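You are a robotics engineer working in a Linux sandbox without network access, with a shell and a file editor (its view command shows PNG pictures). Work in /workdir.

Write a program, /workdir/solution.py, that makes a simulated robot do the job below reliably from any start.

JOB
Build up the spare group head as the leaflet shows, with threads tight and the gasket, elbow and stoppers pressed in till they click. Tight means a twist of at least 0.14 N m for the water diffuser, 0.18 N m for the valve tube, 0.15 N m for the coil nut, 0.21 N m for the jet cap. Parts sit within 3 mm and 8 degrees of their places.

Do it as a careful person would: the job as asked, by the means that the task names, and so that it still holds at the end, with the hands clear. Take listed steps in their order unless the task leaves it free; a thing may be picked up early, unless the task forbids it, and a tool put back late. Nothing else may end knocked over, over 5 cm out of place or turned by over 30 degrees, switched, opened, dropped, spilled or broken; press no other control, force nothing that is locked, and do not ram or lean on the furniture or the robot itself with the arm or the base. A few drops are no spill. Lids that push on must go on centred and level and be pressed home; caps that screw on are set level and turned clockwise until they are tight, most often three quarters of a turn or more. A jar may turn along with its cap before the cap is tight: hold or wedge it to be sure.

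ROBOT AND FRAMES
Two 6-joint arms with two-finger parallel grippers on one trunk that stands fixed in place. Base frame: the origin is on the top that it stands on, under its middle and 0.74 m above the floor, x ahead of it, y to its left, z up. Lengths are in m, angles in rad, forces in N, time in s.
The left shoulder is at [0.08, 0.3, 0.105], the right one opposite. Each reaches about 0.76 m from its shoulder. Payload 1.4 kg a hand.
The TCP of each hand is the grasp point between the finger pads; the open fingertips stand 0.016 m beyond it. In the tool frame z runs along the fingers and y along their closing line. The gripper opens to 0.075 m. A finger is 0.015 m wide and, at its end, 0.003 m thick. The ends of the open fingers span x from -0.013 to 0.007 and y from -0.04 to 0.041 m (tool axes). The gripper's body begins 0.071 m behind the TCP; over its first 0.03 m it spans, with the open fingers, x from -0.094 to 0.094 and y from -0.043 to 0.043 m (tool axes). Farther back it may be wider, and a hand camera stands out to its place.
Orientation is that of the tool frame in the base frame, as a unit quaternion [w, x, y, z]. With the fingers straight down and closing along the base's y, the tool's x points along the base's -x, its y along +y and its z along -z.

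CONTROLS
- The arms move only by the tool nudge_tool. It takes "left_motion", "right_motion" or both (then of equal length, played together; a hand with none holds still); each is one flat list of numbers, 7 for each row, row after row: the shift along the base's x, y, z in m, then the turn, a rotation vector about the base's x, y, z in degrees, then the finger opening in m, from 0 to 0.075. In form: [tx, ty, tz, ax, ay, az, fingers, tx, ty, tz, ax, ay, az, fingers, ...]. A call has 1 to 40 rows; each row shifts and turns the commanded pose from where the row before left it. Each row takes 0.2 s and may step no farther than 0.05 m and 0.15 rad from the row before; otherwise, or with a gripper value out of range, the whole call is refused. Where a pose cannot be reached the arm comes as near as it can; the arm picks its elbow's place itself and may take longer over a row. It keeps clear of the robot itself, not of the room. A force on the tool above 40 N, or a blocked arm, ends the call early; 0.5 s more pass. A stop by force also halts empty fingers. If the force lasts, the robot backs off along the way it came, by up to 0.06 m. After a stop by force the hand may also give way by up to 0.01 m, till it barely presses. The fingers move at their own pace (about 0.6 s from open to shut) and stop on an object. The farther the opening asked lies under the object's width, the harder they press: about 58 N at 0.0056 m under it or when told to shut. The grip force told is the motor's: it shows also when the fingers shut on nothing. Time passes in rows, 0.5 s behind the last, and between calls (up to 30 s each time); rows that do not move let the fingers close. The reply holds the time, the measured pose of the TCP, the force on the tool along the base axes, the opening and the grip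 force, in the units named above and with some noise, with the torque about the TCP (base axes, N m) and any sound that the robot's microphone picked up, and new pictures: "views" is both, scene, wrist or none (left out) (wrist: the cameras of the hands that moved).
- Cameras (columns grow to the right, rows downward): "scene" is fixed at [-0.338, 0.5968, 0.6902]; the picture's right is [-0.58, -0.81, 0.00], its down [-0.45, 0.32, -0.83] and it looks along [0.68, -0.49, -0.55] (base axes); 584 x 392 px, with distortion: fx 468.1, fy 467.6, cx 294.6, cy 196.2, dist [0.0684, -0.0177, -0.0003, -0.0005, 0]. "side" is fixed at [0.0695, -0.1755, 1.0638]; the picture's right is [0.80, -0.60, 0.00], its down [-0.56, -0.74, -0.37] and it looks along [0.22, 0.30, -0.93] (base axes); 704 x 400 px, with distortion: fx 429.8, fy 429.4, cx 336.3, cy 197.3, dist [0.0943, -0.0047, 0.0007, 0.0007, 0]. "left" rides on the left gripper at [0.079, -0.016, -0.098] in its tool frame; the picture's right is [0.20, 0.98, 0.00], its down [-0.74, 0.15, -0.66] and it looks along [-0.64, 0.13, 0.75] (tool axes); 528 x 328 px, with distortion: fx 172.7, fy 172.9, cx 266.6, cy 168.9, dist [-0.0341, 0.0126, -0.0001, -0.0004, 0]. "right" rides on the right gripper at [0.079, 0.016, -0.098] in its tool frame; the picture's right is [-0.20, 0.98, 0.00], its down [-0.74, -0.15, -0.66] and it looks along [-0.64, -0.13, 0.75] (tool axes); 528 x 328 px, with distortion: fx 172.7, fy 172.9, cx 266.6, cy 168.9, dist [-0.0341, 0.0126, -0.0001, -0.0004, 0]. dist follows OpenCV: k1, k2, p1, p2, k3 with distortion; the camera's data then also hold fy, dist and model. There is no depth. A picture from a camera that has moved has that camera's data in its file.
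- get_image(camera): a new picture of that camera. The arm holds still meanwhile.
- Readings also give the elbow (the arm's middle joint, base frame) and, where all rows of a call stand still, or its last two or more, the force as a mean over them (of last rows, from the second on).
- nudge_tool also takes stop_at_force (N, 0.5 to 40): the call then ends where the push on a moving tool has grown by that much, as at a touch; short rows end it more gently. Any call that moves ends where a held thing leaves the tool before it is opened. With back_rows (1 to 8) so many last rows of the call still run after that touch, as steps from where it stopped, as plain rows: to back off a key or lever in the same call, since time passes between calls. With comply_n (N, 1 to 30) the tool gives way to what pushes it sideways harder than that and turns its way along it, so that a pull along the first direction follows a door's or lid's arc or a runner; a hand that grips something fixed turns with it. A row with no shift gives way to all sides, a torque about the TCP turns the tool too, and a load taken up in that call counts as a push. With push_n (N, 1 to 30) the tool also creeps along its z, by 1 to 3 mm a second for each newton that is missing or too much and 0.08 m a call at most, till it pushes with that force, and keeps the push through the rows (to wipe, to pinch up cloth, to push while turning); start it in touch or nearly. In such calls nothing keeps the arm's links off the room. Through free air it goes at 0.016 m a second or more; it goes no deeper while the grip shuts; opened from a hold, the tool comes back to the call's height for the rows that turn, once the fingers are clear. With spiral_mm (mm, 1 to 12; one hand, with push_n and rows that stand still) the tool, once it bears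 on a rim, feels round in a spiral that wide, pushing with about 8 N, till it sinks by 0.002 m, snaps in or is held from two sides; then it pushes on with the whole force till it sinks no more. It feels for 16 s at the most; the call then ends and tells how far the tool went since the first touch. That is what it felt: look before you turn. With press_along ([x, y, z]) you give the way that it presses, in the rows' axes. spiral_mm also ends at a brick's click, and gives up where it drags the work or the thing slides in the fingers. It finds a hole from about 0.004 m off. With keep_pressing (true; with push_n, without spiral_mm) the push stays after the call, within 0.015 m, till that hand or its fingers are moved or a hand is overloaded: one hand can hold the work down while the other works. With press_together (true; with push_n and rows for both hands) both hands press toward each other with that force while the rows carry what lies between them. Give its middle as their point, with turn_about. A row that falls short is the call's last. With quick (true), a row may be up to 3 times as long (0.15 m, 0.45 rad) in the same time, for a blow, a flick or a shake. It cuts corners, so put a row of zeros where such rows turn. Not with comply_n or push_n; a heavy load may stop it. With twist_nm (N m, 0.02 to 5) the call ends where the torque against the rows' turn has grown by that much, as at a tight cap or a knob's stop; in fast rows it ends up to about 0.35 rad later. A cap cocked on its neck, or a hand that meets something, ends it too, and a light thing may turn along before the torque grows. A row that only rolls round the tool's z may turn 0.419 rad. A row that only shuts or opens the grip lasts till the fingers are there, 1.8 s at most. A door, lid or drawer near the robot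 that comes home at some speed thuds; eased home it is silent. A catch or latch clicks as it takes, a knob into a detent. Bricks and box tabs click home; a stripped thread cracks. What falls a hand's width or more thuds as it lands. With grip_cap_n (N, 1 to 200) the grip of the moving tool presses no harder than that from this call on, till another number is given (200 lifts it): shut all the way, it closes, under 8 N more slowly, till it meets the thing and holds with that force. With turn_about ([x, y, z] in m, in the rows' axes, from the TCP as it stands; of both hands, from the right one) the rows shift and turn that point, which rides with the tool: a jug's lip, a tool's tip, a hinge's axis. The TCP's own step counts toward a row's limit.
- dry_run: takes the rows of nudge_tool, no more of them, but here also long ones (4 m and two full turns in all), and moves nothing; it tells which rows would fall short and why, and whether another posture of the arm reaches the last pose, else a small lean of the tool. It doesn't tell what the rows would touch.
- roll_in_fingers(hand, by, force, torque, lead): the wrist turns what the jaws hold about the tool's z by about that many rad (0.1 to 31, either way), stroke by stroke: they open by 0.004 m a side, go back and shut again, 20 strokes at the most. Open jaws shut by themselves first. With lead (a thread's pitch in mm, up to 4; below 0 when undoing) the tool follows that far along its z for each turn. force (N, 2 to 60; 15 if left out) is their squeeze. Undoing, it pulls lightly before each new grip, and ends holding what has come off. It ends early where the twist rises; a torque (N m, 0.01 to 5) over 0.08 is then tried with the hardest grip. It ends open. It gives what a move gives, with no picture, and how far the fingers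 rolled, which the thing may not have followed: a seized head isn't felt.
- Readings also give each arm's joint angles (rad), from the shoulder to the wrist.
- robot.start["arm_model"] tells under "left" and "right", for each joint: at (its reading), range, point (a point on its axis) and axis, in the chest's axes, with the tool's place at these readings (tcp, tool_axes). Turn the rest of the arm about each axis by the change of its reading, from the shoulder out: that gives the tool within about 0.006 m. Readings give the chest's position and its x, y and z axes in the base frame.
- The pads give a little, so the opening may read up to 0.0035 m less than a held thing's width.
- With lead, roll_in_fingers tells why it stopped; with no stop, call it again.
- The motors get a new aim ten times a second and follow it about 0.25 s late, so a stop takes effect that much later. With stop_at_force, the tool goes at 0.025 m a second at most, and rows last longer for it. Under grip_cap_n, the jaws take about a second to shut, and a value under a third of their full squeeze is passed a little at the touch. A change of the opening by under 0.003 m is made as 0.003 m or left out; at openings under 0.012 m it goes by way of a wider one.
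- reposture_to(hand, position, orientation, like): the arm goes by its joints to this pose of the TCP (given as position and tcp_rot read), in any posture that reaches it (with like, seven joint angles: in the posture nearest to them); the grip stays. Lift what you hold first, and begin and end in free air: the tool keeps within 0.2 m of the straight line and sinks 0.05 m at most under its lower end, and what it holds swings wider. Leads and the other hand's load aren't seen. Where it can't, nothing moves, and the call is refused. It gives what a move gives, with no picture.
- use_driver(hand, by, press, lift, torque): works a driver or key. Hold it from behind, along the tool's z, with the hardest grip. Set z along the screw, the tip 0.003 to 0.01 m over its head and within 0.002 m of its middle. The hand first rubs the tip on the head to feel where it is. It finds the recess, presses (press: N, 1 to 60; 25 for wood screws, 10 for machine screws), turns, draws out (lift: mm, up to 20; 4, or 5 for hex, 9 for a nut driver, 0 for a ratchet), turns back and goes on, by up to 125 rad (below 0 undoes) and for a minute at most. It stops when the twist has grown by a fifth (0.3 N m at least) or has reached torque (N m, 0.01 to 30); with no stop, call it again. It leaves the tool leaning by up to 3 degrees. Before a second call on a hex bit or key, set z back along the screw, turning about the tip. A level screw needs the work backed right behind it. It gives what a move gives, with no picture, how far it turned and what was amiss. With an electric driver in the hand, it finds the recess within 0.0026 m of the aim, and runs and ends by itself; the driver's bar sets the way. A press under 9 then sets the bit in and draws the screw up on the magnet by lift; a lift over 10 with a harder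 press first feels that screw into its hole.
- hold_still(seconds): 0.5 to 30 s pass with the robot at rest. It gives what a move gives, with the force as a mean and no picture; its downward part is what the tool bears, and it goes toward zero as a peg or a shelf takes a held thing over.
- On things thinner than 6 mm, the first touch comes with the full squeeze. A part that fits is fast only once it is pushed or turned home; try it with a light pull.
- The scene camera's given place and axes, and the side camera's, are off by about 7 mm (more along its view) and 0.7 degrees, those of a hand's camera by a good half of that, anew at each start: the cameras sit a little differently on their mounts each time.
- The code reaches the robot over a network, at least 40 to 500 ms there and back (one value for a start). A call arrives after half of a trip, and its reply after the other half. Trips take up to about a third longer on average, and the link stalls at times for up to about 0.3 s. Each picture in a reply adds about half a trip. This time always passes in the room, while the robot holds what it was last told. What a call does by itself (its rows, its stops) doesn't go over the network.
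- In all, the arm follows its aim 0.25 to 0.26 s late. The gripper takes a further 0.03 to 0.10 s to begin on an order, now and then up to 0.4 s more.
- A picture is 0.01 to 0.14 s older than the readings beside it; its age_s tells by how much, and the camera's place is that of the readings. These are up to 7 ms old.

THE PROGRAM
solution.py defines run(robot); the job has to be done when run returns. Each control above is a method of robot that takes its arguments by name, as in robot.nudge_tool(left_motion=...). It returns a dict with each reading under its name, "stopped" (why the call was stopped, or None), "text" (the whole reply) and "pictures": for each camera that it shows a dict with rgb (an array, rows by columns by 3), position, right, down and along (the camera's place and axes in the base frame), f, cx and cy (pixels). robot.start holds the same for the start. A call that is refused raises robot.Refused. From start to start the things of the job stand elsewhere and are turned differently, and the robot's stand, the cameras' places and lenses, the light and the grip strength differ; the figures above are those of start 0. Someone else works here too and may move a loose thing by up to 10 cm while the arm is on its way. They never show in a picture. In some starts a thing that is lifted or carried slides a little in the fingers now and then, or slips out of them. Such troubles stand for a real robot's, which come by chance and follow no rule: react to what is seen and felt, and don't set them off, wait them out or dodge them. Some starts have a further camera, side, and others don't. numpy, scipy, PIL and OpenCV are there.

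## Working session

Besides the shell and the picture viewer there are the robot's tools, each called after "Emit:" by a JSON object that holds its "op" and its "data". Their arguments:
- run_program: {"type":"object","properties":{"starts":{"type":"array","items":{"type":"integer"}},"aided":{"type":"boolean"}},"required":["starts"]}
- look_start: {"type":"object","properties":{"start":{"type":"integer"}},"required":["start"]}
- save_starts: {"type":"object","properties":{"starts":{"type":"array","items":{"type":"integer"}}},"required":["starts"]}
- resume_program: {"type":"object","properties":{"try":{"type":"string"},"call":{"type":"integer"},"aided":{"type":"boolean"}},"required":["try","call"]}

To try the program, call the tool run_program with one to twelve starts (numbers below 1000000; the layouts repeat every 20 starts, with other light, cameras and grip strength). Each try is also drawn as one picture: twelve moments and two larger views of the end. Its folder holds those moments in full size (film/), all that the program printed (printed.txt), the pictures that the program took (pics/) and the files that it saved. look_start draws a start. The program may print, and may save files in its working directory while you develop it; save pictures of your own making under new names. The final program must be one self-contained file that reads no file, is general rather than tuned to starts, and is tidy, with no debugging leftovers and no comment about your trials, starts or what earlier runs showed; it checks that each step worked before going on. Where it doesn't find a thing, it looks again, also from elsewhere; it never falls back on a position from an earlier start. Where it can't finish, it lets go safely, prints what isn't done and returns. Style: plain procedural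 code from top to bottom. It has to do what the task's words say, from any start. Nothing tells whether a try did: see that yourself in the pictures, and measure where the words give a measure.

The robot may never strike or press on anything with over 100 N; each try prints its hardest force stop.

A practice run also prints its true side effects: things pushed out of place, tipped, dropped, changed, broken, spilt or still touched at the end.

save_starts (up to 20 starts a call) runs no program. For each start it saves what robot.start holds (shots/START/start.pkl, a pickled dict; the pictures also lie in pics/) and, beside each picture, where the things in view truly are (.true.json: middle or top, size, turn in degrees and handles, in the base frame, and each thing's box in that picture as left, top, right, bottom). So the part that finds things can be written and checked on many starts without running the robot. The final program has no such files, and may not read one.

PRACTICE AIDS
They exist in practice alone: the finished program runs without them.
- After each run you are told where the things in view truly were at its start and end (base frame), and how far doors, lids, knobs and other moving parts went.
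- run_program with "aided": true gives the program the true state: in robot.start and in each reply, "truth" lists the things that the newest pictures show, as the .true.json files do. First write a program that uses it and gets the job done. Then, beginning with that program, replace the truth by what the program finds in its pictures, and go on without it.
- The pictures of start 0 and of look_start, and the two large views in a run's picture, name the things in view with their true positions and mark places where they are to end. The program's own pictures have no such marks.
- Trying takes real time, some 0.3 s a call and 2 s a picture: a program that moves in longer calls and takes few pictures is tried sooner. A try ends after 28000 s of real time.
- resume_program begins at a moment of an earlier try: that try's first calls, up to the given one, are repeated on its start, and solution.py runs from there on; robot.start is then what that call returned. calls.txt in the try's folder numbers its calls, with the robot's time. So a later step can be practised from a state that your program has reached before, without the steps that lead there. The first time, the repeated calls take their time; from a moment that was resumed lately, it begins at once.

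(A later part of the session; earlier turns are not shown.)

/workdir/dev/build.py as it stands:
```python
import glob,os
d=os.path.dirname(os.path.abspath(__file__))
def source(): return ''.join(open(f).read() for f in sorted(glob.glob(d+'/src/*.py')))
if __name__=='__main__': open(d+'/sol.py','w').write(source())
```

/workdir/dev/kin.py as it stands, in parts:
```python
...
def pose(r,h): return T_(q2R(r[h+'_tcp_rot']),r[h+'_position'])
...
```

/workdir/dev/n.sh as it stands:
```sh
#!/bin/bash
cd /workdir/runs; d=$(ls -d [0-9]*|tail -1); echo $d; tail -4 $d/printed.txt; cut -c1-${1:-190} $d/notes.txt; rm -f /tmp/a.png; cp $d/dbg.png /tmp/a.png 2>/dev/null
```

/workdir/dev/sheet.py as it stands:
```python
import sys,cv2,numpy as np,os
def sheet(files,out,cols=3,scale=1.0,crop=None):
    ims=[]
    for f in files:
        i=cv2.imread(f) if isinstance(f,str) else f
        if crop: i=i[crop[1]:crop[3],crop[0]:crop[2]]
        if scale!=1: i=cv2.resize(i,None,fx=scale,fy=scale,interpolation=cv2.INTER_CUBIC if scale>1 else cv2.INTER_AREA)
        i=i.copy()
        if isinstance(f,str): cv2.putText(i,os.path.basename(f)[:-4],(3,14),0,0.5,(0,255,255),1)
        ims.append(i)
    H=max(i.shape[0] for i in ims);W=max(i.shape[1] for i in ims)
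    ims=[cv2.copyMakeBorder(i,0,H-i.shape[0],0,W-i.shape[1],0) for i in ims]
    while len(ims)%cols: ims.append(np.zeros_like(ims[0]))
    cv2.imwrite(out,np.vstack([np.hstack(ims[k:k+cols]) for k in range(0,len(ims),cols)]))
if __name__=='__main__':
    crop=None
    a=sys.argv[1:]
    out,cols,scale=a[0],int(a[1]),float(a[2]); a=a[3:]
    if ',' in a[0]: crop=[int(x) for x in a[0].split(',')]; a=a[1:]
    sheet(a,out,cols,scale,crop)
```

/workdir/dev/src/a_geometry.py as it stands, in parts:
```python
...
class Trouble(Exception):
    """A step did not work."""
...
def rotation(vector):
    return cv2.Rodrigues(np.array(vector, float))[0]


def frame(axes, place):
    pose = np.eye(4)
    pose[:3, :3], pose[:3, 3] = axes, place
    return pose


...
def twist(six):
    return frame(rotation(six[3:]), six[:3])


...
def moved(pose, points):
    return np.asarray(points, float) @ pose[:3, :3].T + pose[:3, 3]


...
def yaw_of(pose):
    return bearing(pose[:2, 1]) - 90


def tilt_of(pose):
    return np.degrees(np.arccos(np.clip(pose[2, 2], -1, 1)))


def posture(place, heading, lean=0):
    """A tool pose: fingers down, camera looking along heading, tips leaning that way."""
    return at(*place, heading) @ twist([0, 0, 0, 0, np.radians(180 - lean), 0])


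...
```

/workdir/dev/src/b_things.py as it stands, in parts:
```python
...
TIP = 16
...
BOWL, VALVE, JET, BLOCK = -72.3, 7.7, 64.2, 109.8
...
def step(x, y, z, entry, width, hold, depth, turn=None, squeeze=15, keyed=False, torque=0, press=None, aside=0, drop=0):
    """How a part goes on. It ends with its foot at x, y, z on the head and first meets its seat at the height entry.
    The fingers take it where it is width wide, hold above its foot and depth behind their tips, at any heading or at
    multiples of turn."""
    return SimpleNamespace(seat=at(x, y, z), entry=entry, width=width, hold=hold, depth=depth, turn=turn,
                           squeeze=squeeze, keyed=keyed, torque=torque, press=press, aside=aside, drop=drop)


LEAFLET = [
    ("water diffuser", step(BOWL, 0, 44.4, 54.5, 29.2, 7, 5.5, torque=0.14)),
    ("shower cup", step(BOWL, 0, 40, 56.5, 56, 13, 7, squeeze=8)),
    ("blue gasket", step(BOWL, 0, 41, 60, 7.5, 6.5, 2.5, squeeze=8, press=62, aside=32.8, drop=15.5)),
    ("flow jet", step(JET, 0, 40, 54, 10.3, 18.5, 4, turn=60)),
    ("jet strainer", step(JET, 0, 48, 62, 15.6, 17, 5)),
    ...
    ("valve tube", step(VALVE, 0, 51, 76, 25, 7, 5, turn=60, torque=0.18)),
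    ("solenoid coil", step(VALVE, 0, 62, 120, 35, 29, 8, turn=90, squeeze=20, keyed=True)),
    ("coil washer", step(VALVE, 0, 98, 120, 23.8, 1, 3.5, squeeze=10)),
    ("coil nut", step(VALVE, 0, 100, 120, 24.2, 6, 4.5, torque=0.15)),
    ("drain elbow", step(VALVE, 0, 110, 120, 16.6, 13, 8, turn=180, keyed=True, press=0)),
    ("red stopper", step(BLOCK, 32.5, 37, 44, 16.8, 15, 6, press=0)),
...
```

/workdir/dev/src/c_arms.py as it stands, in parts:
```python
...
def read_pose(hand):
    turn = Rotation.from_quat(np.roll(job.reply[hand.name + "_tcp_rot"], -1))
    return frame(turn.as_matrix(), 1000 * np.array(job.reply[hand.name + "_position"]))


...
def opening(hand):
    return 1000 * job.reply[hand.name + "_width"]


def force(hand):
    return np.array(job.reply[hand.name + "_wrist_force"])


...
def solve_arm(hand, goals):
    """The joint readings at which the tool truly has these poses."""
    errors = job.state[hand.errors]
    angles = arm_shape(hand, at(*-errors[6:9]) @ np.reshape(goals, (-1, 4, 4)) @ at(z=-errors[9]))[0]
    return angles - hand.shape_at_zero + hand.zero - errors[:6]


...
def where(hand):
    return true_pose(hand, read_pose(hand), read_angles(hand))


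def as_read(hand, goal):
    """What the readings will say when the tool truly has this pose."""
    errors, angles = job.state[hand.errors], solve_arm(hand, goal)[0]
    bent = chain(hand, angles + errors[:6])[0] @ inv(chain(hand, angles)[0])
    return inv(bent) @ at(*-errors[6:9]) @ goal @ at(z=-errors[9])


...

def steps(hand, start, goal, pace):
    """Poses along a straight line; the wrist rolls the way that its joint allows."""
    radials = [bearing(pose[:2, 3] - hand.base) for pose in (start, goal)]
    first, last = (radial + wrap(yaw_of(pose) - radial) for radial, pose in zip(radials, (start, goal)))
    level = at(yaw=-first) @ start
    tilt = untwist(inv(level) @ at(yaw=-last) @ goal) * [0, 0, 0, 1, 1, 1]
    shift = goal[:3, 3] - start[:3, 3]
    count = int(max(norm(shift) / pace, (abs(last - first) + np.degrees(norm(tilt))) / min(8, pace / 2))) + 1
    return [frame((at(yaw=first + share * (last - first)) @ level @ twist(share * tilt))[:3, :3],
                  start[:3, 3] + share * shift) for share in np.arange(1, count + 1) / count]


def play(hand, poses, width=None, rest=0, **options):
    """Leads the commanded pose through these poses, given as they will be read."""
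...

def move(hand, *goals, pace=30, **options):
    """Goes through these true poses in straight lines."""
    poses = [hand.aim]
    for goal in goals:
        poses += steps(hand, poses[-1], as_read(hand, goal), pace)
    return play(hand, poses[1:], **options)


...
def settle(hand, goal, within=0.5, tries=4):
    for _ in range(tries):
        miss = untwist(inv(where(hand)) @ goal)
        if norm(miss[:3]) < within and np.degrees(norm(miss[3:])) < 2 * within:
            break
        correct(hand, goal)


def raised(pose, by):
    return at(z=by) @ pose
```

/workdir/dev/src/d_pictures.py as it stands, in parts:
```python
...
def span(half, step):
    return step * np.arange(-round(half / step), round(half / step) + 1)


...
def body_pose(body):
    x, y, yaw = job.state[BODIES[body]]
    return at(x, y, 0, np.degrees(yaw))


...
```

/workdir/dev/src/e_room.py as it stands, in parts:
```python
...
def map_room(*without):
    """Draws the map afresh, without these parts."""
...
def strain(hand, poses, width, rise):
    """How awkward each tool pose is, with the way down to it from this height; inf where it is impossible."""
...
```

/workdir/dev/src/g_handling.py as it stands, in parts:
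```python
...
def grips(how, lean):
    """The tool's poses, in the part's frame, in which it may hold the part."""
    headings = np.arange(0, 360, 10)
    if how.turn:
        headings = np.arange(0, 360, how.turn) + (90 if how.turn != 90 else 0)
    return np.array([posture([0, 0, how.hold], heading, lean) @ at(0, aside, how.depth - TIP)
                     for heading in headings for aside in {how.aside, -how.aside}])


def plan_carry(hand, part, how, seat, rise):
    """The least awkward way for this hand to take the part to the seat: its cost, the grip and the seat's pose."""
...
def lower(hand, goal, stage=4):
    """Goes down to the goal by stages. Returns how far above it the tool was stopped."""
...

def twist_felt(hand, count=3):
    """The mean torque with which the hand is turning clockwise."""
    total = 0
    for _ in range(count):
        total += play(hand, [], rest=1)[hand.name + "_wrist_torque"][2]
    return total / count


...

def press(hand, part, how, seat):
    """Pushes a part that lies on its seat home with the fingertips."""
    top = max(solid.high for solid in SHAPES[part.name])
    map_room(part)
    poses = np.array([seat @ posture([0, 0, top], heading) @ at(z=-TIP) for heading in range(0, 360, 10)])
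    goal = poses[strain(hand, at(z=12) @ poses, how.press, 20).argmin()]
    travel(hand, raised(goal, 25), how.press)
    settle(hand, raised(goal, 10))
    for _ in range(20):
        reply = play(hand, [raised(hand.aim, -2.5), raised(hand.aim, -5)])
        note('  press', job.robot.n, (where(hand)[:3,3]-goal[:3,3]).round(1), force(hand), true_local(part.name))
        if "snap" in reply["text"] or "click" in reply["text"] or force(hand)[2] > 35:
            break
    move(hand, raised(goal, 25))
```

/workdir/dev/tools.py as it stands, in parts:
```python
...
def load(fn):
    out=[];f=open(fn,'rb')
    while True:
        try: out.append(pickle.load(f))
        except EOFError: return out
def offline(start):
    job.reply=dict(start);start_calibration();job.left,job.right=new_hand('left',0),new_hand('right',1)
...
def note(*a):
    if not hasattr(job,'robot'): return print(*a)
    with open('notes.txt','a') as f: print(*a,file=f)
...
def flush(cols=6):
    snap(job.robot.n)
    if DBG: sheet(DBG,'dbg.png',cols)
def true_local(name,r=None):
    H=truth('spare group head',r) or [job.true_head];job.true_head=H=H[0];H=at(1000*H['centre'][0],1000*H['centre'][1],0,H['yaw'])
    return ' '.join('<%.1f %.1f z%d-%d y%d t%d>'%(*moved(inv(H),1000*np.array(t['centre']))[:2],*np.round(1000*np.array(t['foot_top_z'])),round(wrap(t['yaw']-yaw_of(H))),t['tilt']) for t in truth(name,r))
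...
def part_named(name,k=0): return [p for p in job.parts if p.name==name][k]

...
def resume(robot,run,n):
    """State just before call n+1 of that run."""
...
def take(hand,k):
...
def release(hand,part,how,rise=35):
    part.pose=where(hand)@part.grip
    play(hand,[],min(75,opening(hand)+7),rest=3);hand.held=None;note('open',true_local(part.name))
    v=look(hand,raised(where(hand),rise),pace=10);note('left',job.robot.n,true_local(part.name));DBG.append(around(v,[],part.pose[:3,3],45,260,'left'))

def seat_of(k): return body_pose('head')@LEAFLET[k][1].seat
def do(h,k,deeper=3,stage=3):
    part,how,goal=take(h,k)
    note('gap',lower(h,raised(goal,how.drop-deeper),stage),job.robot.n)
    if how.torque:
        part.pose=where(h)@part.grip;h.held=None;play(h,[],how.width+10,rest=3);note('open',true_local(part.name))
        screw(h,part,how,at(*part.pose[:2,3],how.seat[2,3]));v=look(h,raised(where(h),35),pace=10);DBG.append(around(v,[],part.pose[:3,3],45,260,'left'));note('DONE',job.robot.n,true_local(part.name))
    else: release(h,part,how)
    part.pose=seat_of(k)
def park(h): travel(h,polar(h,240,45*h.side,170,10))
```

```bash
cd /workdir; dev/n.sh 200
```

```text
027_start0
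push [269.3  49.7  66.4] [ 2.1 -0.8  6.7] <7.6 1.0 z53-57 y2 t3>
push [269.6  50.1  66.2] [ 1.1 -0.3  7.4] <7.6 1.0 z53-57 y2 t2>
push [269.1  49.9  66. ] [-0.4 -0.6  9.6] <7.6 1.0 z53-57 y2 t2>
push [269.   49.9  65.8] [-0.1 -0.7 11.1] <7.6 1.0 z53-57 y2 t2>
push [269.6  49.9  64.4] [ 0.6 -1.  12.7] <7.6 1.0 z52-56 y2 t2>
open <7.6 1.0 z52-56 y2 t2>
left 573 <7.6 1.0 z52-56 y2 t2>
valve plunger cost 10.4 lean 10
  pick m0.36 n48 err [ 1.7  3.  -0. ] yaw -0 tilt 0.1/0
  pick m0.32 n54 err [1.4 3.  0. ] yaw -0 tilt 0.1/0
  low m0.38 n58 err [1.3 2.5 0.1] yaw -0 tilt 0.1/0
  gripped 587 9.700000000000001 25.5
  held m0.24 n22 err [2.3 3.3 1.3] yaw -1 tilt 1.0/1
  held m0.42 n22 err [1.6 0.6 1.9] yaw -2 tilt 0.8/1
  held m0.44 n22 err [0.8 0.7 1.4] yaw -1 tilt 0.3/1
over 596 <7.3 -0.0 z59-87 y-179 t1>
  low 597 [-0.2  0.1  8.5] lag -1.6 [ 0.4 -0.7 -0.9] <8.0 -1.2 z54-82 y-179 t1>
  low 598 [-0.2  0.3  6.7] lag -0.4 [-0.1 -0.1  0.1] <8.2 -0.3 z52-81 y-179 t1>
  low 599 [ 0.6 -0.9  5.2] lag 1.1 [-0.2  0.1  0.2] <8.5 0.7 z51-79 y-179 t1>
  low 600 [-0.2 -0.5  2.3] lag 1.1 [ 0.5 -1.2  1.8] <8.2 -0.3 z48-76 y-178 t1>
  low 601 [ 0.2 -0.3  2.2] lag 3.3 [ 0.2 -1.6  3.3] <8.2 -0.3 z48-76 y-179 t1>
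  low 602 [-0.4 -0.3  2. ] lag 5.3 [-0.1  1.3  2.9] <8.2 -0.3 z48-76 y-179 t1>
  low 603 [ 0.2 -0.1  1.7] lag 7.0 [-0.8  0.8  3.6] <8.2 -0.3 z48-76 y-178 t1>
gap 1.7413857495483 603
open <8.2 -0.3 z48-76 y-179 t0>
left 605 <8.2 -0.3 z48-76 y-179 t0>
valve tube cost 0.0 lean 0
  pick m0.40 n181 err [ 0.7  2.6 -0.5] yaw 0 tilt 0.3/0
  pick m0.40 n209 err [ 0.8  2.2 -0.5] yaw -0 tilt 0.6/0
  low m0.34 n218 err [ 1.   2.4 -0.3] yaw -0 tilt 0.2/0
  gripped 619 26.5 10.6
  held m0.46 n147 err [1.1 1.6 0.4] yaw -0 tilt 1.8/1
  held m0.40 n150 err [1.8 1.5 1.6] yaw 0 tilt 0.4/1
  held m0.38 n149 err [2.1 0.4 1.2] yaw 0 tilt 0.4/1
over 632 <9.5 0.4 z78-147 y20 t1>
  low 633 [-0.7 -0.5 24.9] lag 1.2 [ 0.3 -0.7 -1.9] <9.2 -0.6 z75-144 y20 t1>
  low 634 [-1.3 -0.6 20.6] lag 0.9 [-0.5 -0.1 -0.5] <10.4 0.1 z70-140 y20 t1>
  low 635 [ 0.1  1.1 16.7] lag 1.0 [-0.7  0.9 -0.5] <9.2 -0.6 z66-136 y20 t1>
  low 636 [ 0.9 -0.3 12.6] lag 0.9 [ 2.  -1.6 -0.7] <7.3 -0.0 z62-132 y20 t1>
  low 637 [0.  0.  6.4] lag -1.3 [-0.2 -1.1  0.6] <8.2 -0.3 z55-124 y35 t0>
  low 638 [0.3 0.2 6.2] lag 2.5 [ 0.7 -1.1  2.2] <8.2 -0.3 z55-124 y35 t0>
  low 639 [0.4 0.1 6.1] lag 6.3 [ 0.2 -1.2  4.3] <8.2 -0.3 z55-124 y35 t0>
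gap 6.119692308292073 639
```

View /tmp/a.png

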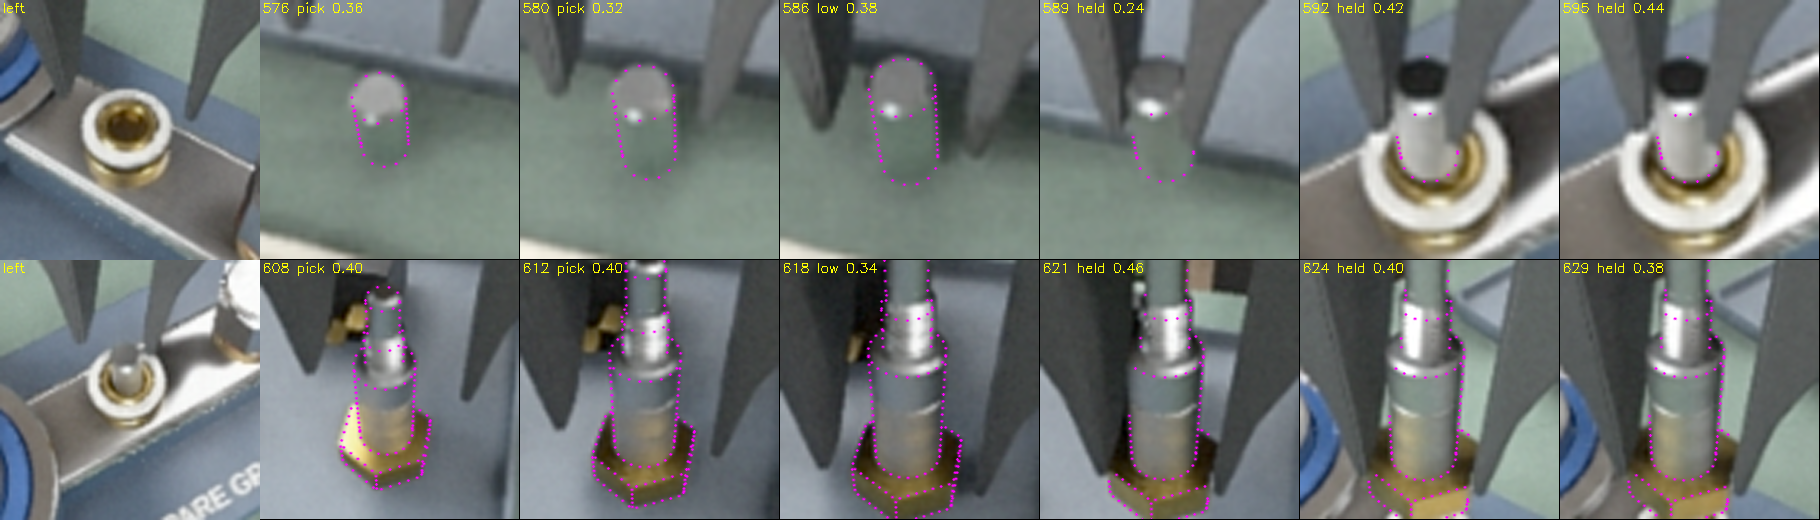

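```bash
cd /workdir; cat > solution.py <<'E'
import sys; sys.path.insert(0,'/workdir/dev')
from tools import *
def run(robot):
    L,R=resume(robot,25,565)
    try:
        part=L.held;how=LEAFLET[7][1];L.aim=read_pose(L);goal=raised(where(L),-5)
        for k in range(12):
            play(L,[L.aim@at(yaw=3)]);note('turn',where(L)[:3,3].round(1),force(L),job.reply['left_wrist_torque'][2],true_local(part.name))
        for k in range(8):
            play(L,[raised(L.aim,3)]);note('pull',where(L)[:3,3].round(1),force(L),true_local(part.name))
    finally: flush(7)
E
```

```text
(no output)
```

Emit:
{"op": "resume_program", "data": {"try": "025_start0", "call": 565, "aided": true}}

```text
start 0: the program ran to its end; ended at 774 s after 20 calls; force stops 0; side effects: group seal is still touched; picture: runs/028_start0/film.png
truly, at the start (base frame, m): spare group head middle [0.276, 0.053, 0.028], turned -164.0 degrees; shower cup middle [0.253, 0.437, 0.016], turned -90.0 degrees; valve seal middle [0.243, 0.36, 0.02], turned -90.0 degrees; valve plunger middle [0.298, 0.504, 0.014], turned 43.0 degrees; solenoid coil middle [0.354, 0.325, 0.024], turned -90.0 degrees; coil washer middle [0.246, -0.117, 0.019], turned -90.0 degrees; flow jet middle [0.286, -0.18, 0.017], turned 25.0 degrees; jet strainer middle [0.315, -0.344, 0.011], turned 28.0 degrees; copper ring middle [0.356, -0.18, 0.019], turned -90.0 degrees; water diffuser middle [0.246, 0.303, 0.012], turned -90.0 degrees; blue gasket middle [0.343, 0.433, 0.01], turned -90.0 degrees; valve tube middle [0.301, 0.3, 0.041], turned -90.0 degrees; coil nut middle [0.301, -0.117, 0.011], turned -90.0 degrees; drain elbow middle [0.358, -0.117, 0.017], turned -90.0 degrees; jet cap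 middle [0.365, -0.236, 0.019], turned 144.0 degrees; red stopper middle [0.272, -0.241, 0.016], turned -131.0 degrees
truly, at the end (base frame, m): spare group head middle [0.276, 0.053, 0.028], turned -164.0 degrees; shower cup middle [0.345, 0.073, 0.05], turned -123.0 degrees; valve seal middle [0.269, 0.05, 0.055], turned 163.0 degrees; valve plunger middle [0.298, 0.504, 0.014], turned 43.0 degrees; solenoid coil middle [0.354, 0.325, 0.024], turned -90.0 degrees; coil washer middle [0.246, -0.117, 0.019], turned -90.0 degrees; copper ring middle [0.214, 0.036, 0.049], turned -73.0 degrees; blue gasket middle [0.345, 0.073, 0.046], turned -122.0 degrees; valve tube middle [0.301, 0.3, 0.041], turned -90.0 degrees; coil nut middle [0.301, -0.117, 0.011], turned -90.0 degrees; drain elbow middle [0.358, -0.117, 0.017], turned -90.0 degrees; jet cap middle [0.215, 0.035, 0.063], turned -149.0 degrees; red stopper middle [0.272, -0.241, 0.016], turned -131.0 degrees; red stopper middle [0.25, -0.343, 0.01], turned -20.0 degrees; red napkin middle [0.264, -0.483, 0.018], its own corners [[0.197, -0.4, 0.005], [0.176, -0.56, 0.005], [0.356, -0.544, 0.005], [0.324, -0.399, 0.005]], 33% lying open; linen basket middle [0.266, -0.485, 0.018], turned -90.0 degrees
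```

```bash
cd /workdir; dev/n.sh 200; grep -h "gripped\|cost" runs/023*/notes.txt
```

```text
028_start0
turn [269.2  49.5  66.4] [ 1.  -0.8  3.8] 0.11 <7.6 1.0 z53-57 y1 t2>
turn [269.1  49.8  66.2] [-1.2  1.6  2. ] 0.06 <7.6 1.0 z53-57 y-3 t2>
turn [269.2  49.7  66.2] [ 0.8 -1.4  5.3] 0.13 <7.6 1.0 z52-56 y-6 t2>
turn [269.3  50.   65.8] [-1.3  1.1  4.2] 0.12 <7.3 -0.0 z52-56 y-8 t2>
turn [269.6  50.   65.7] [-1.2  0.   3. ] 0.15 <7.3 -0.0 z52-56 y-11 t2>
turn [269.5  49.9  65.7] [ 0.4 -0.9  4.2] 0.12 <7.6 1.0 z52-56 y-14 t3>
turn [269.3  49.7  65.5] [0.6 0.1 3.8] 0.12 <7.6 1.0 z51-56 y-18 t3>
turn [269.4  49.5  65.5] [0.9 0.5 3.6] 0.15 <7.6 1.0 z51-56 y-20 t3>
turn [269.1  49.5  65.3] [-1.2 -0.1  3.6] 0.08 <7.6 1.0 z51-56 y-23 t3>
turn [269.1  49.4  65.3] [1.  0.6 2.7] 0.12 <7.6 1.0 z51-56 y-26 t3>
turn [269.1  49.3  65.2] [ 0.4 -0.1  4.8] 0.1 <7.6 1.0 z51-55 y-29 t3>
turn [268.9  49.3  65.2] [ 0.  -2.3  4. ] 0.1 <7.6 1.0 z51-55 y-32 t3>
pull [269.1  49.7  65.4] [-0.8 -0.2 -1.6] <7.6 1.0 z51-55 y-32 t3>
pull [269.1  49.8  65.3] [-0.8  1.5 -2.6] <7.6 1.0 z51-55 y-32 t3>
pull [268.8  49.8  65.3] [-0.3  2.7 -1.6] <7.6 1.0 z51-55 y-32 t3>
pull [268.8  50.3  65.6] [-0.4  0.8 -4. ] <7.6 1.0 z51-55 y-32 t3>
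pull [268.6  50.5  65.8] [-0.2  2.3 -6.4] <7.6 1.0 z51-55 y-32 t3>
pull [268.5  50.6  66. ] [-0.8  2.  -8.9] <7.6 1.0 z51-55 y-32 t3>
pull [268.3  50.5  67.4] [ 0.3  3.1 -8. ] <7.6 1.0 z52-57 y-33 t3>
pull [268.3  50.5  67.8] [ 0.8  1.  -9.2] <7.6 1.0 z52-57 y-33 t3>
jet strainer cost 1.5 lean 0
  gripped 319 15.4 14.5
copper ring cost 0.2 lean 0
  gripped 359 28.7 13.3
jet cap cost 2.8 lean 10
  gripped 408 28.400000000000002 13.3
valve seal cost 0.0 lean 0
  gripped 545 27.0 6.8
valve plunger cost 10.4 lean 10
  gripped 582 9.799999999999999 13.3
```

```bash
cd /workdir; ls runs | tail -3; cat > solution.py <<'E'
import sys; sys.path.insert(0,'/workdir/dev')
from tools import *
def run(robot):
    L,R=resume(robot,25,565)
    try:
        part=L.held;how=LEAFLET[7][1];L.aim=read_pose(L);goal=raised(where(L),-5)
        play(L,[],0,rest=2,grip_cap_n=200)
        for k in range(8):
            play(L,[raised(L.aim,-5)]);note('push',where(L)[:3,3].round(1),force(L),true_local(part.name))
            if force(L)[2]>22: break
        play(L,[raised(L.aim,5*k+8)]);release(L,part,how);part.pose=seat_of(7)
        do(L,8,0)
        do(L,9,0,4)
        part,how,goal=take(L,10);note('gap',lower(L,raised(goal,-2),6),job.robot.n)
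    finally: flush(7)
E
```

```text
026_start0
027_start0
028_start0
```

Emit:
{"op": "resume_program", "data": {"try": "025_start0", "call": 565, "aided": true}}

```text
start 0: the program ran to its end; ended at 1189 s after 386 calls; force stops 0; side effects: group coil is still touched; picture: runs/029_start0/film.png
truly, at the start (base frame, m): spare group head middle [0.276, 0.053, 0.028], turned -164.0 degrees; shower cup middle [0.253, 0.437, 0.016], turned -90.0 degrees; valve seal middle [0.243, 0.36, 0.02], turned -90.0 degrees; valve plunger middle [0.298, 0.504, 0.014], turned 43.0 degrees; solenoid coil middle [0.354, 0.325, 0.024], turned -90.0 degrees; coil washer middle [0.246, -0.117, 0.019], turned -90.0 degrees; flow jet middle [0.286, -0.18, 0.017], turned 25.0 degrees; jet strainer middle [0.315, -0.344, 0.011], turned 28.0 degrees; copper ring middle [0.356, -0.18, 0.019], turned -90.0 degrees; water diffuser middle [0.246, 0.303, 0.012], turned -90.0 degrees; blue gasket middle [0.343, 0.433, 0.01], turned -90.0 degrees; valve tube middle [0.301, 0.3, 0.041], turned -90.0 degrees; coil nut middle [0.301, -0.117, 0.011], turned -90.0 degrees; drain elbow middle [0.358, -0.117, 0.017], turned -90.0 degrees; jet cap middle [0.365, -0.236, 0.019], turned 144.0 degrees; red stopper middle [0.272, -0.241, 0.016], turned -131.0 degrees
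truly, at the end (base frame, m): spare group head middle [0.276, 0.053, 0.028], turned -164.0 degrees; shower cup middle [0.345, 0.073, 0.05], turned -123.0 degrees; valve seal middle [0.269, 0.05, 0.049], turned 122.0 degrees; valve plunger middle [0.269, 0.05, 0.062], turned 36.0 degrees; solenoid coil middle [0.267, 0.055, 0.079], turned -164.0 degrees; coil washer middle [0.246, -0.117, 0.019], turned -90.0 degrees; copper ring middle [0.214, 0.036, 0.049], turned -73.0 degrees; blue gasket middle [0.345, 0.073, 0.046], turned -122.0 degrees; valve tube middle [0.268, 0.051, 0.085], turned -117.0 degrees; coil nut middle [0.301, -0.117, 0.011], turned -90.0 degrees; drain elbow middle [0.358, -0.117, 0.017], turned -90.0 degrees; jet cap middle [0.215, 0.035, 0.063], turned -149.0 degrees; red stopper middle [0.272, -0.241, 0.016], turned -131.0 degrees; red stopper middle [0.25, -0.343, 0.01], turned -20.0 degrees; red napkin middle [0.264, -0.483, 0.018], its own corners [[0.197, -0.4, 0.005], [0.176, -0.56, 0.005], [0.356, -0.544, 0.005], [0.324, -0.399, 0.005]], 33% lying open; linen basket middle [0.266, -0.485, 0.018], turned -90.0 degrees
```

```bash
cd /workdir; dev/n.sh 170 | grep -v "^  pick\|^  low m"
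```

```text
029_start0
push [269.9  50.5  66.2] [ 1.3 -0.2  8.7] <7.6 1.0 z53-57 y2 t2>
push [269.5  50.1  65.9] [ 0.1 -0.8 10.5] <7.6 1.0 z53-57 y2 t2>
push [269.   50.1  64.8] [ 2.1  0.  13.8] <7.6 1.0 z52-56 y2 t2>
push [269.3  50.1  61.9] [ 0.3 -0.7 14.8] <7.6 1.0 z49-53 y2 t2>
push [269.3  50.2  61.7] [ 1.2 -1.5 16.5] <7.6 1.0 z49-53 y2 t2>
push [269.4  50.3  61.6] [ 0.7 -1.3 19.1] <7.6 1.0 z49-53 y2 t1>
push [269.   50.   61.3] [ 0.6 -1.1 23.1] <7.6 1.0 z49-53 y2 t1>
open <7.6 1.0 z49-53 y2 t2>
left 576 <7.6 1.0 z49-53 y2 t2>
valve plunger cost 10.4 lean 10
  gripped 589 9.700000000000001 19.1
  held m0.24 n22 err [3.4 2.6 0.4] yaw -3 tilt 0.5/1
  held m0.39 n22 err [ 1.3 -0.4  0.5] yaw -2 tilt 0.5/2
  held m0.47 n22 err [ 0.8 -0.3 -0.2] yaw -3 tilt 0.1/1
over 603 <8.2 -0.3 z60-89 y-177 t2>
  low 604 [ 0.8 -1.1 10.6] lag 2.3 [ 0.1 -0.5 -0.1] <7.3 -0.0 z60-88 y-177 t2>
  low 605 [ 0.6 -0.1  7.1] lag 1.8 [-0.4  0.8  0.3] <8.2 -0.3 z56-84 y-177 t1>
  low 606 [ 0.3 -0.   3.8] lag 1.5 [-0.1 -1.2  0.1] <8.2 -0.3 z53-81 y-177 t1>
  low 607 [-0.5 -0.2  0.8] lag 1.5 [ 0.  -1.   0.1] <8.2 -0.3 z50-78 y-177 t1>
  low 608 [-0.5  0.   0.5] lag 2.0 [ 0.2 -0.2 -0.3] <8.2 -0.3 z50-78 y-177 t1>
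gap 0.5374365193517434 608
open <8.2 -0.3 z48-76 y-177 t0>
left 610 <8.2 -0.3 z48-76 y-177 t0>
valve tube cost 0.0 lean 0
  gripped 627 26.5 10.7
  held m0.45 n142 err [2.3 2.3 0.1] yaw 0 tilt 1.5/0
  held m0.37 n143 err [1.7 0.5 1.2] yaw 0 tilt 0.3/1
  held m0.37 n143 err [1.7 0.5 1.5] yaw -0 tilt 0.1/1
over 641 <9.2 -0.6 z77-147 y20 t1>
  low 642 [ 0.8  0.2 25. ] lag 1.4 [ 0.1 -0.9 -0.9] <8.2 -0.3 z75-144 y20 t1>
  low 643 [ 0.6  0.8 19.9] lag 0.3 [-1.4  0.5 -1.3] <8.2 -0.3 z70-139 y20 t0>
  low 644 [ 0.2 -0.5 14.6] lag -1.0 [ 1.5 -1.2 -1.2] <8.2 -0.3 z64-134 y20 t1>
  low 645 [-1.1  0.9 10.4] lag -1.2 [ 0.5  0.1 -0.3] <8.9 -1.5 z60-130 y20 t1>
  low 646 [-0.3 -0.2  8.6] lag 1.0 [ 0.3 -1.1 -0.3] <8.2 -0.3 z58-128 y20 t1>
  low 647 [0.3 1.7 4.9] lag 1.3 [-0.9 -0.4 -0.5] <8.2 -0.3 z55-124 y50 t0>
  low 648 [-0.9  0.6  4.6] lag 5.0 [0.7 2.2 0.4] <8.2 -0.3 z55-124 y50 t0>
  low 649 [-0.9  0.5  4.5] lag 8.9 [0.5 1.4 3.1] <8.2 -0.3 z55-124 y50 t0>
gap 4.502578060001085 649
open <8.2 -0.3 z55-124 y50 t0>
stroke 657 [269.9  51.9  70.1] 25.9 [0.11, 0.25, 0.0] <8.2 -0.3 z55-124 y-69 t0>
stroke 662 [269.6  51.8  69.1] 25.9 [-0.02, 0.13, 0.05] <8.2 -0.3 z54-123 y171 t0>
stroke 667 [270.   51.9  68.8] 25.9 [0.05, 0.28, 0.06] <8.2 -0.3 z54-123 y53 t0>
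stroke 674 [270.   50.8  68.9] 25.9 [0.02, 0.29, 0.02] <8.2 -0.3 z53-122 y-67 t0>
stroke 680 [270.   51.9  69.4] 25.8 [0.13, 0.3, 0.06] <8.2 -0.3 z53-122 y175 t0>
  #688 nudge_tool: stopped in row 3 (left hand): the torque grew by the amount asked; the commanded pose is now the measured one
stroke 688 [269.3  50.7  69.5] 25.8 [-0.18, -0.04, -0.05] <8.2 -0.3 z53-122 y167 t0>
felt -0.01 <8.2 -0.3 z53-122 y167 t0>
felt 0.09 <8.2 -0.3 z53-122 y166 t0>
felt 0.11 <8.2 -0.3 z53-122 y165 t0>
felt 0.12 <8.2 -0.3 z53-122 y163 t0>
felt 0.11 <8.2 -0.3 z53-122 y161 t0>
felt 0.11 <8.2 -0.3 z53-122 y159 t0>
felt 0.11 <8.2 -0.3 z53-122 y158 t0>
felt 0.12 <8.2 -0.3 z53-122 y155 t0>
felt 0.14 <8.2 -0.3 z53-122 y154 t0>
felt 0.14 <8.2 -0.3 z53-122 y151 t0>
felt 0.14 <8.2 -0.3 z53-122 y150 t0>
felt 0.12 <8.2 -0.3 z53-122 y148 t0>
felt 0.10 <8.2 -0.3 z53-122 y146 t0>
felt 0.09 <8.2 -0.3 z53-122 y144 t0>
felt 0.08 <8.2 -0.3 z53-122 y142 t0>
felt 0.09 <8.2 -0.3 z53-122 y141 t0>
felt 0.13 <8.2 -0.3 z53-122 y139 t0>
felt 0.13 <8.2 -0.3 z53-122 y137 t0>
felt 0.13 <8.2 -0.3 z53-122 y135 t0>
felt 0.14 <8.2 -0.3 z53-122 y133 t0>
  #776 nudge_tool: stopped in row 3 (left hand): the torque grew by the amount asked; the commanded pose is now the measured one
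stroke 776 [269.5  50.6  69.6] 25.3 [-0.12, 0.01, -0.05] <8.2 -0.3 z53-122 y125 t0>
felt -0.02 <8.2 -0.3 z53-122 y125 t0>
felt 0.03 <8.2 -0.3 z53-122 y125 t0>
felt 0.09 <8.2 -0.3 z53-122 y124 t0>
felt 0.12 <8.2 -0.3 z53-122 y122 t0>
felt 0.07 <8.2 -0.3 z53-122 y120 t0>
felt 0.10 <8.2 -0.3 z53-122 y119 t0>
felt 0.13 <8.2 -0.3 z53-122 y117 t0>
felt 0.10 <8.2 -0.3 z53-122 y115 t0>
felt 0.14 <8.2 -0.3 z53-122 y113 t0>
felt 0.02 <8.2 -0.3 z53-122 y111 t0>
felt 0.06 <8.2 -0.3 z53-122 y109 t0>
felt 0.08 <8.2 -0.3 z53-122 y107 t0>
felt 0.09 <8.2 -0.3 z53-122 y105 t0>
felt 0.07 <8.2 -0.3 z53-122 y104 t0>
felt 0.05 <8.2 -0.3 z53-122 y101 t0>
felt 0.04 <8.2 -0.3 z53-122 y99 t0>
felt 0.05 <8.2 -0.3 z53-122 y97 t0>
felt 0.04 <8.2 -0.3 z53-122 y95 t0>
felt 0.06 <8.2 -0.3 z53-122 y93 t0>
felt 0.03 <8.2 -0.3 z53-122 y91 t0>
stroke 863 [269.2  51.3  69.9] 25.3 [-0.09, -0.15, 0.07] <8.2 -0.3 z52-121 y-30 t0>
stroke 871 [269.3  51.3  70.7] 25.2 [0.0, 0.29, 0.03] <8.2 -0.3 z52-121 y-149 t0>
stroke 879 [269.3  50.5  70. ] 25.2 [-0.08, 0.27, 0.05] <8.2 -0.3 z51-120 y92 t0>
  #887 nudge_tool: stopped in row 7 (left hand): the torque grew by the amount asked; the commanded pose is now the measured one
stroke 887 [269.1  50.7  69.2] 25.2 [0.06, 0.05, -0.11] <8.2 -0.3 z51-120 y50 t0>
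felt -0.07 <8.2 -0.3 z51-120 y50 t0>
felt 0.12 <8.2 -0.3 z51-120 y50 t0>
felt 0.23 <8.2 -0.3 z51-120 y50 t0>
felt 0.33 <8.2 -0.3 z51-120 y49 t0>
felt 0.35 <8.2 -0.3 z51-120 y48 t0>
felt 0.41 <8.2 -0.3 z51-120 y47 t0>
DONE 912 <8.2 -0.3 z51-120 y47 t0>
solenoid coil cost 3.0 lean 10
  gripped 929 33.8 17.5
  held m0.61 n134 err [ 6.6  1.9 -0.1] yaw 0 tilt 1.1/1
  held m0.33 n133 err [ 4.2 -2.9  5.4] yaw 1 tilt 0.6/1
  held m0.32 n134 err [ 3.2 -3.1  5.5] yaw -0 tilt 0.3/1
over 940 <9.3 -3.7 z116-153 y0 t1>
  low 941 [ 0.2  0.7 54.3] lag -2.4 [-1.8  0.8 -1.8] <9.1 -4.7 z108-145 y0 t1>
  low 942 [-0.3 -0.2 47.7] lag -3.0 [ 0.9 -0.8 -1.5] <9.3 -3.7 z102-138 y0 t1>
  low 943 [-0.  -0.2 43.7] lag -1.0 [-0.7 -0.2 -0.3] <9.3 -3.7 z98-135 y0 t1>
  low 944 [-0.1  0.  39.2] lag 0.4 [ 0.6 -0.4 -0.4] <9.1 -4.7 z93-130 y0 t1>
  low 945 [ 0.1 -0.5 33.1] lag 0.4 [ 0.   0.9 -0.4] <8.1 -4.4 z88-124 y0 t0>
  low 946 [ 0.  -0.3 25.2] lag -1.5 [ 0.7 -0.4 -0.8] <8.1 -4.4 z79-116 y0 t1>
  low 947 [ 0.1  0.2 18.9] lag -1.8 [ 0.9 -0.8 -1. ] <8.1 -4.4 z73-109 y-1 t0>
  low 948 [ 0.3  1.  11.8] lag -2.9 [-0.1 -0.6 -1. ] <7.8 -5.4 z66-102 y-1 t1>
  low 949 [-0.6 -0.9  7.5] lag -1.2 [-1.3  2.2 -0.5] <8.1 -4.4 z62-98 y0 t1>
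  low 950 [-0.3  0.1  6.3] lag 3.5 [ 0.1 -0.4  3.2] <8.1 -4.4 z60-97 y0 t1>
  low 951 [-0.   0.1  6. ] lag 9.1 [0.4 0.3 4.7] <8.1 -4.4 z61-97 y0 t1>
gap 5.959584844668385 951
```

```bash
cd /workdir; cat > dev/t11.py <<'E'
import sys; sys.path.insert(0,'/workdir/dev')
from tools import *
def things(k):
    out={}
    for f in sorted(glob.glob(f'/workdir/shots/{k}/pics/*.true.json')):
        t=json.load(open(f));t=t.get('things',t) if isinstance(t,dict) else t
        for x in t: out[x['name'],tuple(x['centre'])]=x
    return list(out.values())
if __name__=='__main__':
  for k in range(20):
    offline(pickle.load(open(f'/workdir/shots/{k}/start.pkl','rb')))
    if k==0: print(np.degrees(job.left.limits).T, np.degrees(job.left.zero))
    T=things(k);H=[t for t in T if t['name']=='spare group head'][0];P=at(1000*H['centre'][0],1000*H['centre'][1],0,H['yaw'])
    print(k,P[:2,3].round(),round(H['yaw']),*['%d/%d'%tuple(norm(moved(P,[x,y,0])[:2]-h.base) for h in(job.left,job.right)) for x,y in((BOWL,0),(VALVE,0),(JET,0),(BLOCK,32.5),(BLOCK,-32.5))], len(T))
E
python dev/t11.py; grep -c . runs/029*/calls.txt; ls -la --time-style=full-iso runs/029*/pics | sed -n '4,8p;$p'
```

```text
[[-148.  -88.    2.  -88.    2. -118.]
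 [ 173.  118.  175.   88.  178.  118.]] [ 0.43 25.25 72.86 82.47 90.06  0.43]
0 [276.  53.] -164 364/469 325/408 306/368 331/314 266/368 16
1 [255. -44.] -27 337/317 402/323 450/339 477/387 506/329 16
2 [297.  43.] 75 393/349 345/424 319/478 274/513 336/531 16
3 [241.  18.] 163 393/388 329/364 289/357 288/325 234/390 16
4 [275.  87.] 16 274/394 306/448 338/490 346/546 393/507 16
5 [222. -11.] 14 341/286 352/336 370/378 363/434 419/396 16
6 [239.  19.] 15 319/319 335/371 357/413 354/469 408/431 16
7 [261.  23.] -113 311/451 346/372 379/317 433/281 387/267 16
8 [328. 155.] -67 252/573 310/523 357/492 412/500 381/441 16
9 [277. 125.] 24 254/423 282/483 313/528 320/584 367/550 16
10 [257.  20.] 40 355/307 341/382 342/437 318/490 382/474 16
11 [218. 142.] -6 173/457 229/471 276/488 303/536 331/477 16
12 [282. 146.] -51 201/532 277/495 332/475 384/495 371/431 16
13 [237.  14.] -174 373/406 333/355 314/327 337/279 273/340 16
14 [247.  61.] -173 346/451 299/402 275/374 296/325 232/387 16
15 [233.  50.] 47 327/321 302/397 297/452 268/504 332/490 16
16 [243.  49.] 141 381/386 303/395 249/411 221/400 196/458 16
17 [225.  -5.] 0 318/309 350/341 381/373 387/427 435/380 16
18 [257.  17.] -152 360/437 344/366 343/319 381/263 317/306 16
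19 [223.  86.] 149 337/415 261/420 210/432 192/418 155/478 16
951
-rw-r--r-- 1 agent agent    279 1970-01-01 00:00:00.000000000 +0000 1001_left.json
-rw-r--r-- 1 agent agent 237920 1970-01-01 00:00:00.000000000 +0000 1001_left.png
-rw-r--r-- 1 agent agent    276 1970-01-01 00:00:00.000000000 +0000 1004_left.json
-rw-r--r-- 1 agent agent 265708 1970-01-01 00:00:00.000000000 +0000 1004_left.png
-rw-r--r-- 1 agent agent    278 1970-01-01 00:00:00.000000000 +0000 1006_left.json
-rw-r--r-- 1 agent agent 228538 1970-01-01 00:00:00.000000000 +0000 998_left.png
```

```bash
cd /workdir; python - <<'E'
p='dev/src/g_handling.py';s=open(p).read()
a=s.index('def twist_felt');b=s.index('def press(')
s=s[:a]+'''def sweep(hand, how, place, width):
    """The pose from which the tool can turn a part at this place farthest clockwise, and how far."""
    best = 0, None
    for lean in (0, 10, 20):
        poses = np.array([at(*place) @ posture([0, 0, how.hold], -heading, lean) @ at(z=how.depth - TIP)
                          for heading in range(0, 360, 5)])
        roll = np.degrees(solve_arm(hand, poses)[:, 5])
        free = np.isfinite(strain(hand, at(z=3) @ poses, width, 0)) & (np.abs(roll) < 110)
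        for first in np.flatnonzero(free):
            stroke = 5 * (np.roll(free, -first).argmin() - 1)
            best = max(best, (stroke, poses[first]), key=lambda choice: choice[0])
        if best[0] >= 60:
            break
    return best


def turning(hand, place, angles):
    """The commanded poses that turn the tool clockwise about an upright axis."""
    pivot = moved(read_pose(hand) @ inv(where(hand)), place) + hand.aim[:3, 3] - read_pose(hand)[:3, 3]
    upright = (read_pose(hand) @ inv(where(hand)))[:3, 2]
    return [at(*pivot) @ frame(rotation(-np.radians(angle) * upright), 0) @ at(*-pivot) @ hand.aim for angle in angles]


def tighten(hand, place, torque):
    """Turns on in small steps as long as the part resists. Tells whether it reached the torque."""
    felt = [0]
    for count in range(14):
        felt.append(play(hand, turning(hand, place, [2.5]), rest=1)[hand.name + "_wrist_torque"][2])
        note('felt', felt[-1])
        if min(felt[-2:]) > torque:
            return True
        if count > 3 and max(felt[-2:]) < 0.2:
            break
    return False


def screw(hand, part, how):
    """Turns a part that sits on its thread clockwise, stroke by stroke, until it is tight."""
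    width, turned = how.width + 12, 0
    map_room(part)
    while turned < 1700:
        place = part.pose[:3, 3] - [0, 0, min(turned, 1080) / 360 * 1.25]
        stroke, start = sweep(hand, how, place, width)
        if stroke < 20:
            raise Trouble("no room to turn the %s" % part.name)
        move(hand, start, width=width, pace=40, roll=22)
        settle(hand, start, 1)
        play(hand, [], 0, rest=5, grip_cap_n=200)
        first = yaw_of(where(hand))
        fast = np.clip(880 - turned, 0, stroke) // 20 * 20
        angles = np.r_[np.arange(20, fast + 1, 20), np.arange(fast + 8, stroke + 1, 8)]
        reply = play(hand, [raised(pose, -1.5) for pose in turning(hand, place, angles)], twist_nm=0.2)
        note('stroke',job.robot.n,turned,stroke,where(hand)[:3,3].round(1),opening(hand),job.reply[hand.name+'_wrist_torque'],true_local(part.name))
        tight = reply["stopped"] and tighten(hand, place, how.torque + 0.22)
        turned += max(20, (first - yaw_of(where(hand)) + 60) % 360 - 60)
        play(hand, [], width, rest=2)
        if tight:
            return turned
    raise Trouble("the %s did not come tight" % part.name)


'''+s[b:]
s=s.replace('''        headings = np.arange(0, 360, how.turn) + (90 if how.turn != 90 else 0)
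''','''        headings = np.arange(0, 360, how.turn) + (90 if how.turn != 90 else 0)
    if how.turn == 180:
        headings = np.add.outer(headings, span(40, 10)).ravel()
''')
open(p,'w').write(s)
p='dev/src/c_arms.py';s=open(p).read()
s=s.replace('def steps(hand, start, goal, pace):','def steps(hand, start, goal, pace, roll=8):')
s=s.replace('''    count = int(max(norm(shift) / pace, (abs(last - first) + np.degrees(norm(tilt))) / min(8, pace / 2))) + 1''',
'''    if norm(shift) > 4 or norm(tilt) > 0.05 or tilt_of(start) < 174:
        roll = min(8, pace / 2)
    count = int(max(norm(shift) / pace, (abs(last - first) + np.degrees(norm(tilt))) / roll)) + 1''')
s=s.replace('def move(hand, *goals, pace=30, **options):','def move(hand, *goals, pace=30, roll=8, **options):').replace('as_read(hand, goal), pace)\n    return play','as_read(hand, goal), pace, roll)\n    return play')
open(p,'w').write(s)
p='dev/src/b_things.py';s=open(p).read()
s=s.replace('step(VALVE, 0, 62, 120, 35','step(VALVE, 0, 61, 120, 35').replace('step(VALVE, 0, 98, 120','step(VALVE, 0, 97, 120').replace('step(VALVE, 0, 100, 120','step(VALVE, 0, 99, 120').replace('step(VALVE, 0, 110, 120','step(VALVE, 0, 109, 120')
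open(p,'w').write(s)
p='dev/tools.py';s=open(p).read()
s=s.replace("screw(h,part,how,at(*part.pose[:2,3],how.seat[2,3]))","note('turned',screw(h,part,how))")
open(p,'w').write(s)
E
cat > dev/t12.py <<'E'
import sys; sys.path.insert(0,'/workdir/dev')
from tools import *
L,R=resume(None,29,951)
part_named('solenoid coil').pose=seat_of(10);L.held=None
for k in range(11,16):
    name,how=LEAFLET[k];part=part_named(name,k==15);up=how.entry-how.seat[2,3]+3
    map_room(part)
    for h in (L,R):
        cost,hold,seat=plan_carry(h,part,how,body_pose('head')@how.seat,up+10);print(name,h.name,cost,hold is not None and 180-tilt_of(hold))
    if how.torque: print([sweep(h,how,seat_of(k)[:3,3],how.width+12)[0] for h in(L,R)])
    part.pose=seat_of(k)
E
python dev/t12.py
```

```text
coil washer left 1.3097789143127274 5.0
coil washer right 4.821112857230967 10.000000000000199
coil nut left 2.550340099509195 10.000000000000028
coil nut right 6.044581508118084 10.000000000000199
[np.int64(230), np.int64(195)]
drain elbow left 5.869419955331356 15.0
drain elbow right 8.126339777354044 15.0
red stopper left 5.072800416648068 15.0
red stopper right 0.018091206712139294 0.0
red stopper left 7.883342762874705 30.0
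red stopper right 1.382444002231277 0.0
```

```bash
cd /workdir; cat > solution.py <<'E'
import sys; sys.path.insert(0,'/workdir/dev')
from tools import *
def run(robot):
    L,R=resume(robot,29,951)
    try:
        part=L.held;how=LEAFLET[10][1];play(L,[raised(L.aim,7)]);release(L,part,how,45);part.pose=seat_of(10)
        for off,sh in ((0,0),(1,0),(4,0),(7,0),(0,1),(0,5)):
            for sg in (1,-1):
                try:
                    play(L,[L.aim@twist([sg*sh,0,0,np.radians(sg*off),0,np.radians(sg*20)])]);note('ok',off,sh)
                except robot.Refused as e:
                    note('refused',off,sh,e);L.aim=L.last_aim
        do(L,11,0,6);do(L,12,0,5)
        part,how,goal=take(L,13);note('gap',lower(L,raised(goal,-2),3),job.robot.n)
        play(L,[],0,rest=2,grip_cap_n=200)
        for k in range(10):
            r=play(L,[raised(L.aim,-5)]);note('push',where(L)[:3,3].round(1),force(L),true_local(part.name))
            if force(L)[2]>25 or 'heard' in r['text']: break
        play(L,[raised(L.aim,5*k+8)]);release(L,part,how);part.pose=seat_of(13);park(L)
        part,how,goal=take(R,14);note('gap',lower(R,raised(goal,-2),3),job.robot.n)
        play(R,[],0,rest=2,grip_cap_n=200)
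        for k in range(10):
            r=play(R,[raised(R.aim,-5)]);note('push',where(R)[:3,3].round(1),force(R),opening(R),true_local(part.name))
            if force(R)[2]>25 or 'heard' in r['text']: break
        play(R,[raised(R.aim,5*k+8)]);release(R,part,how);part.pose=seat_of(14)
    finally: flush(7)
E
```

```text
(no output)
```

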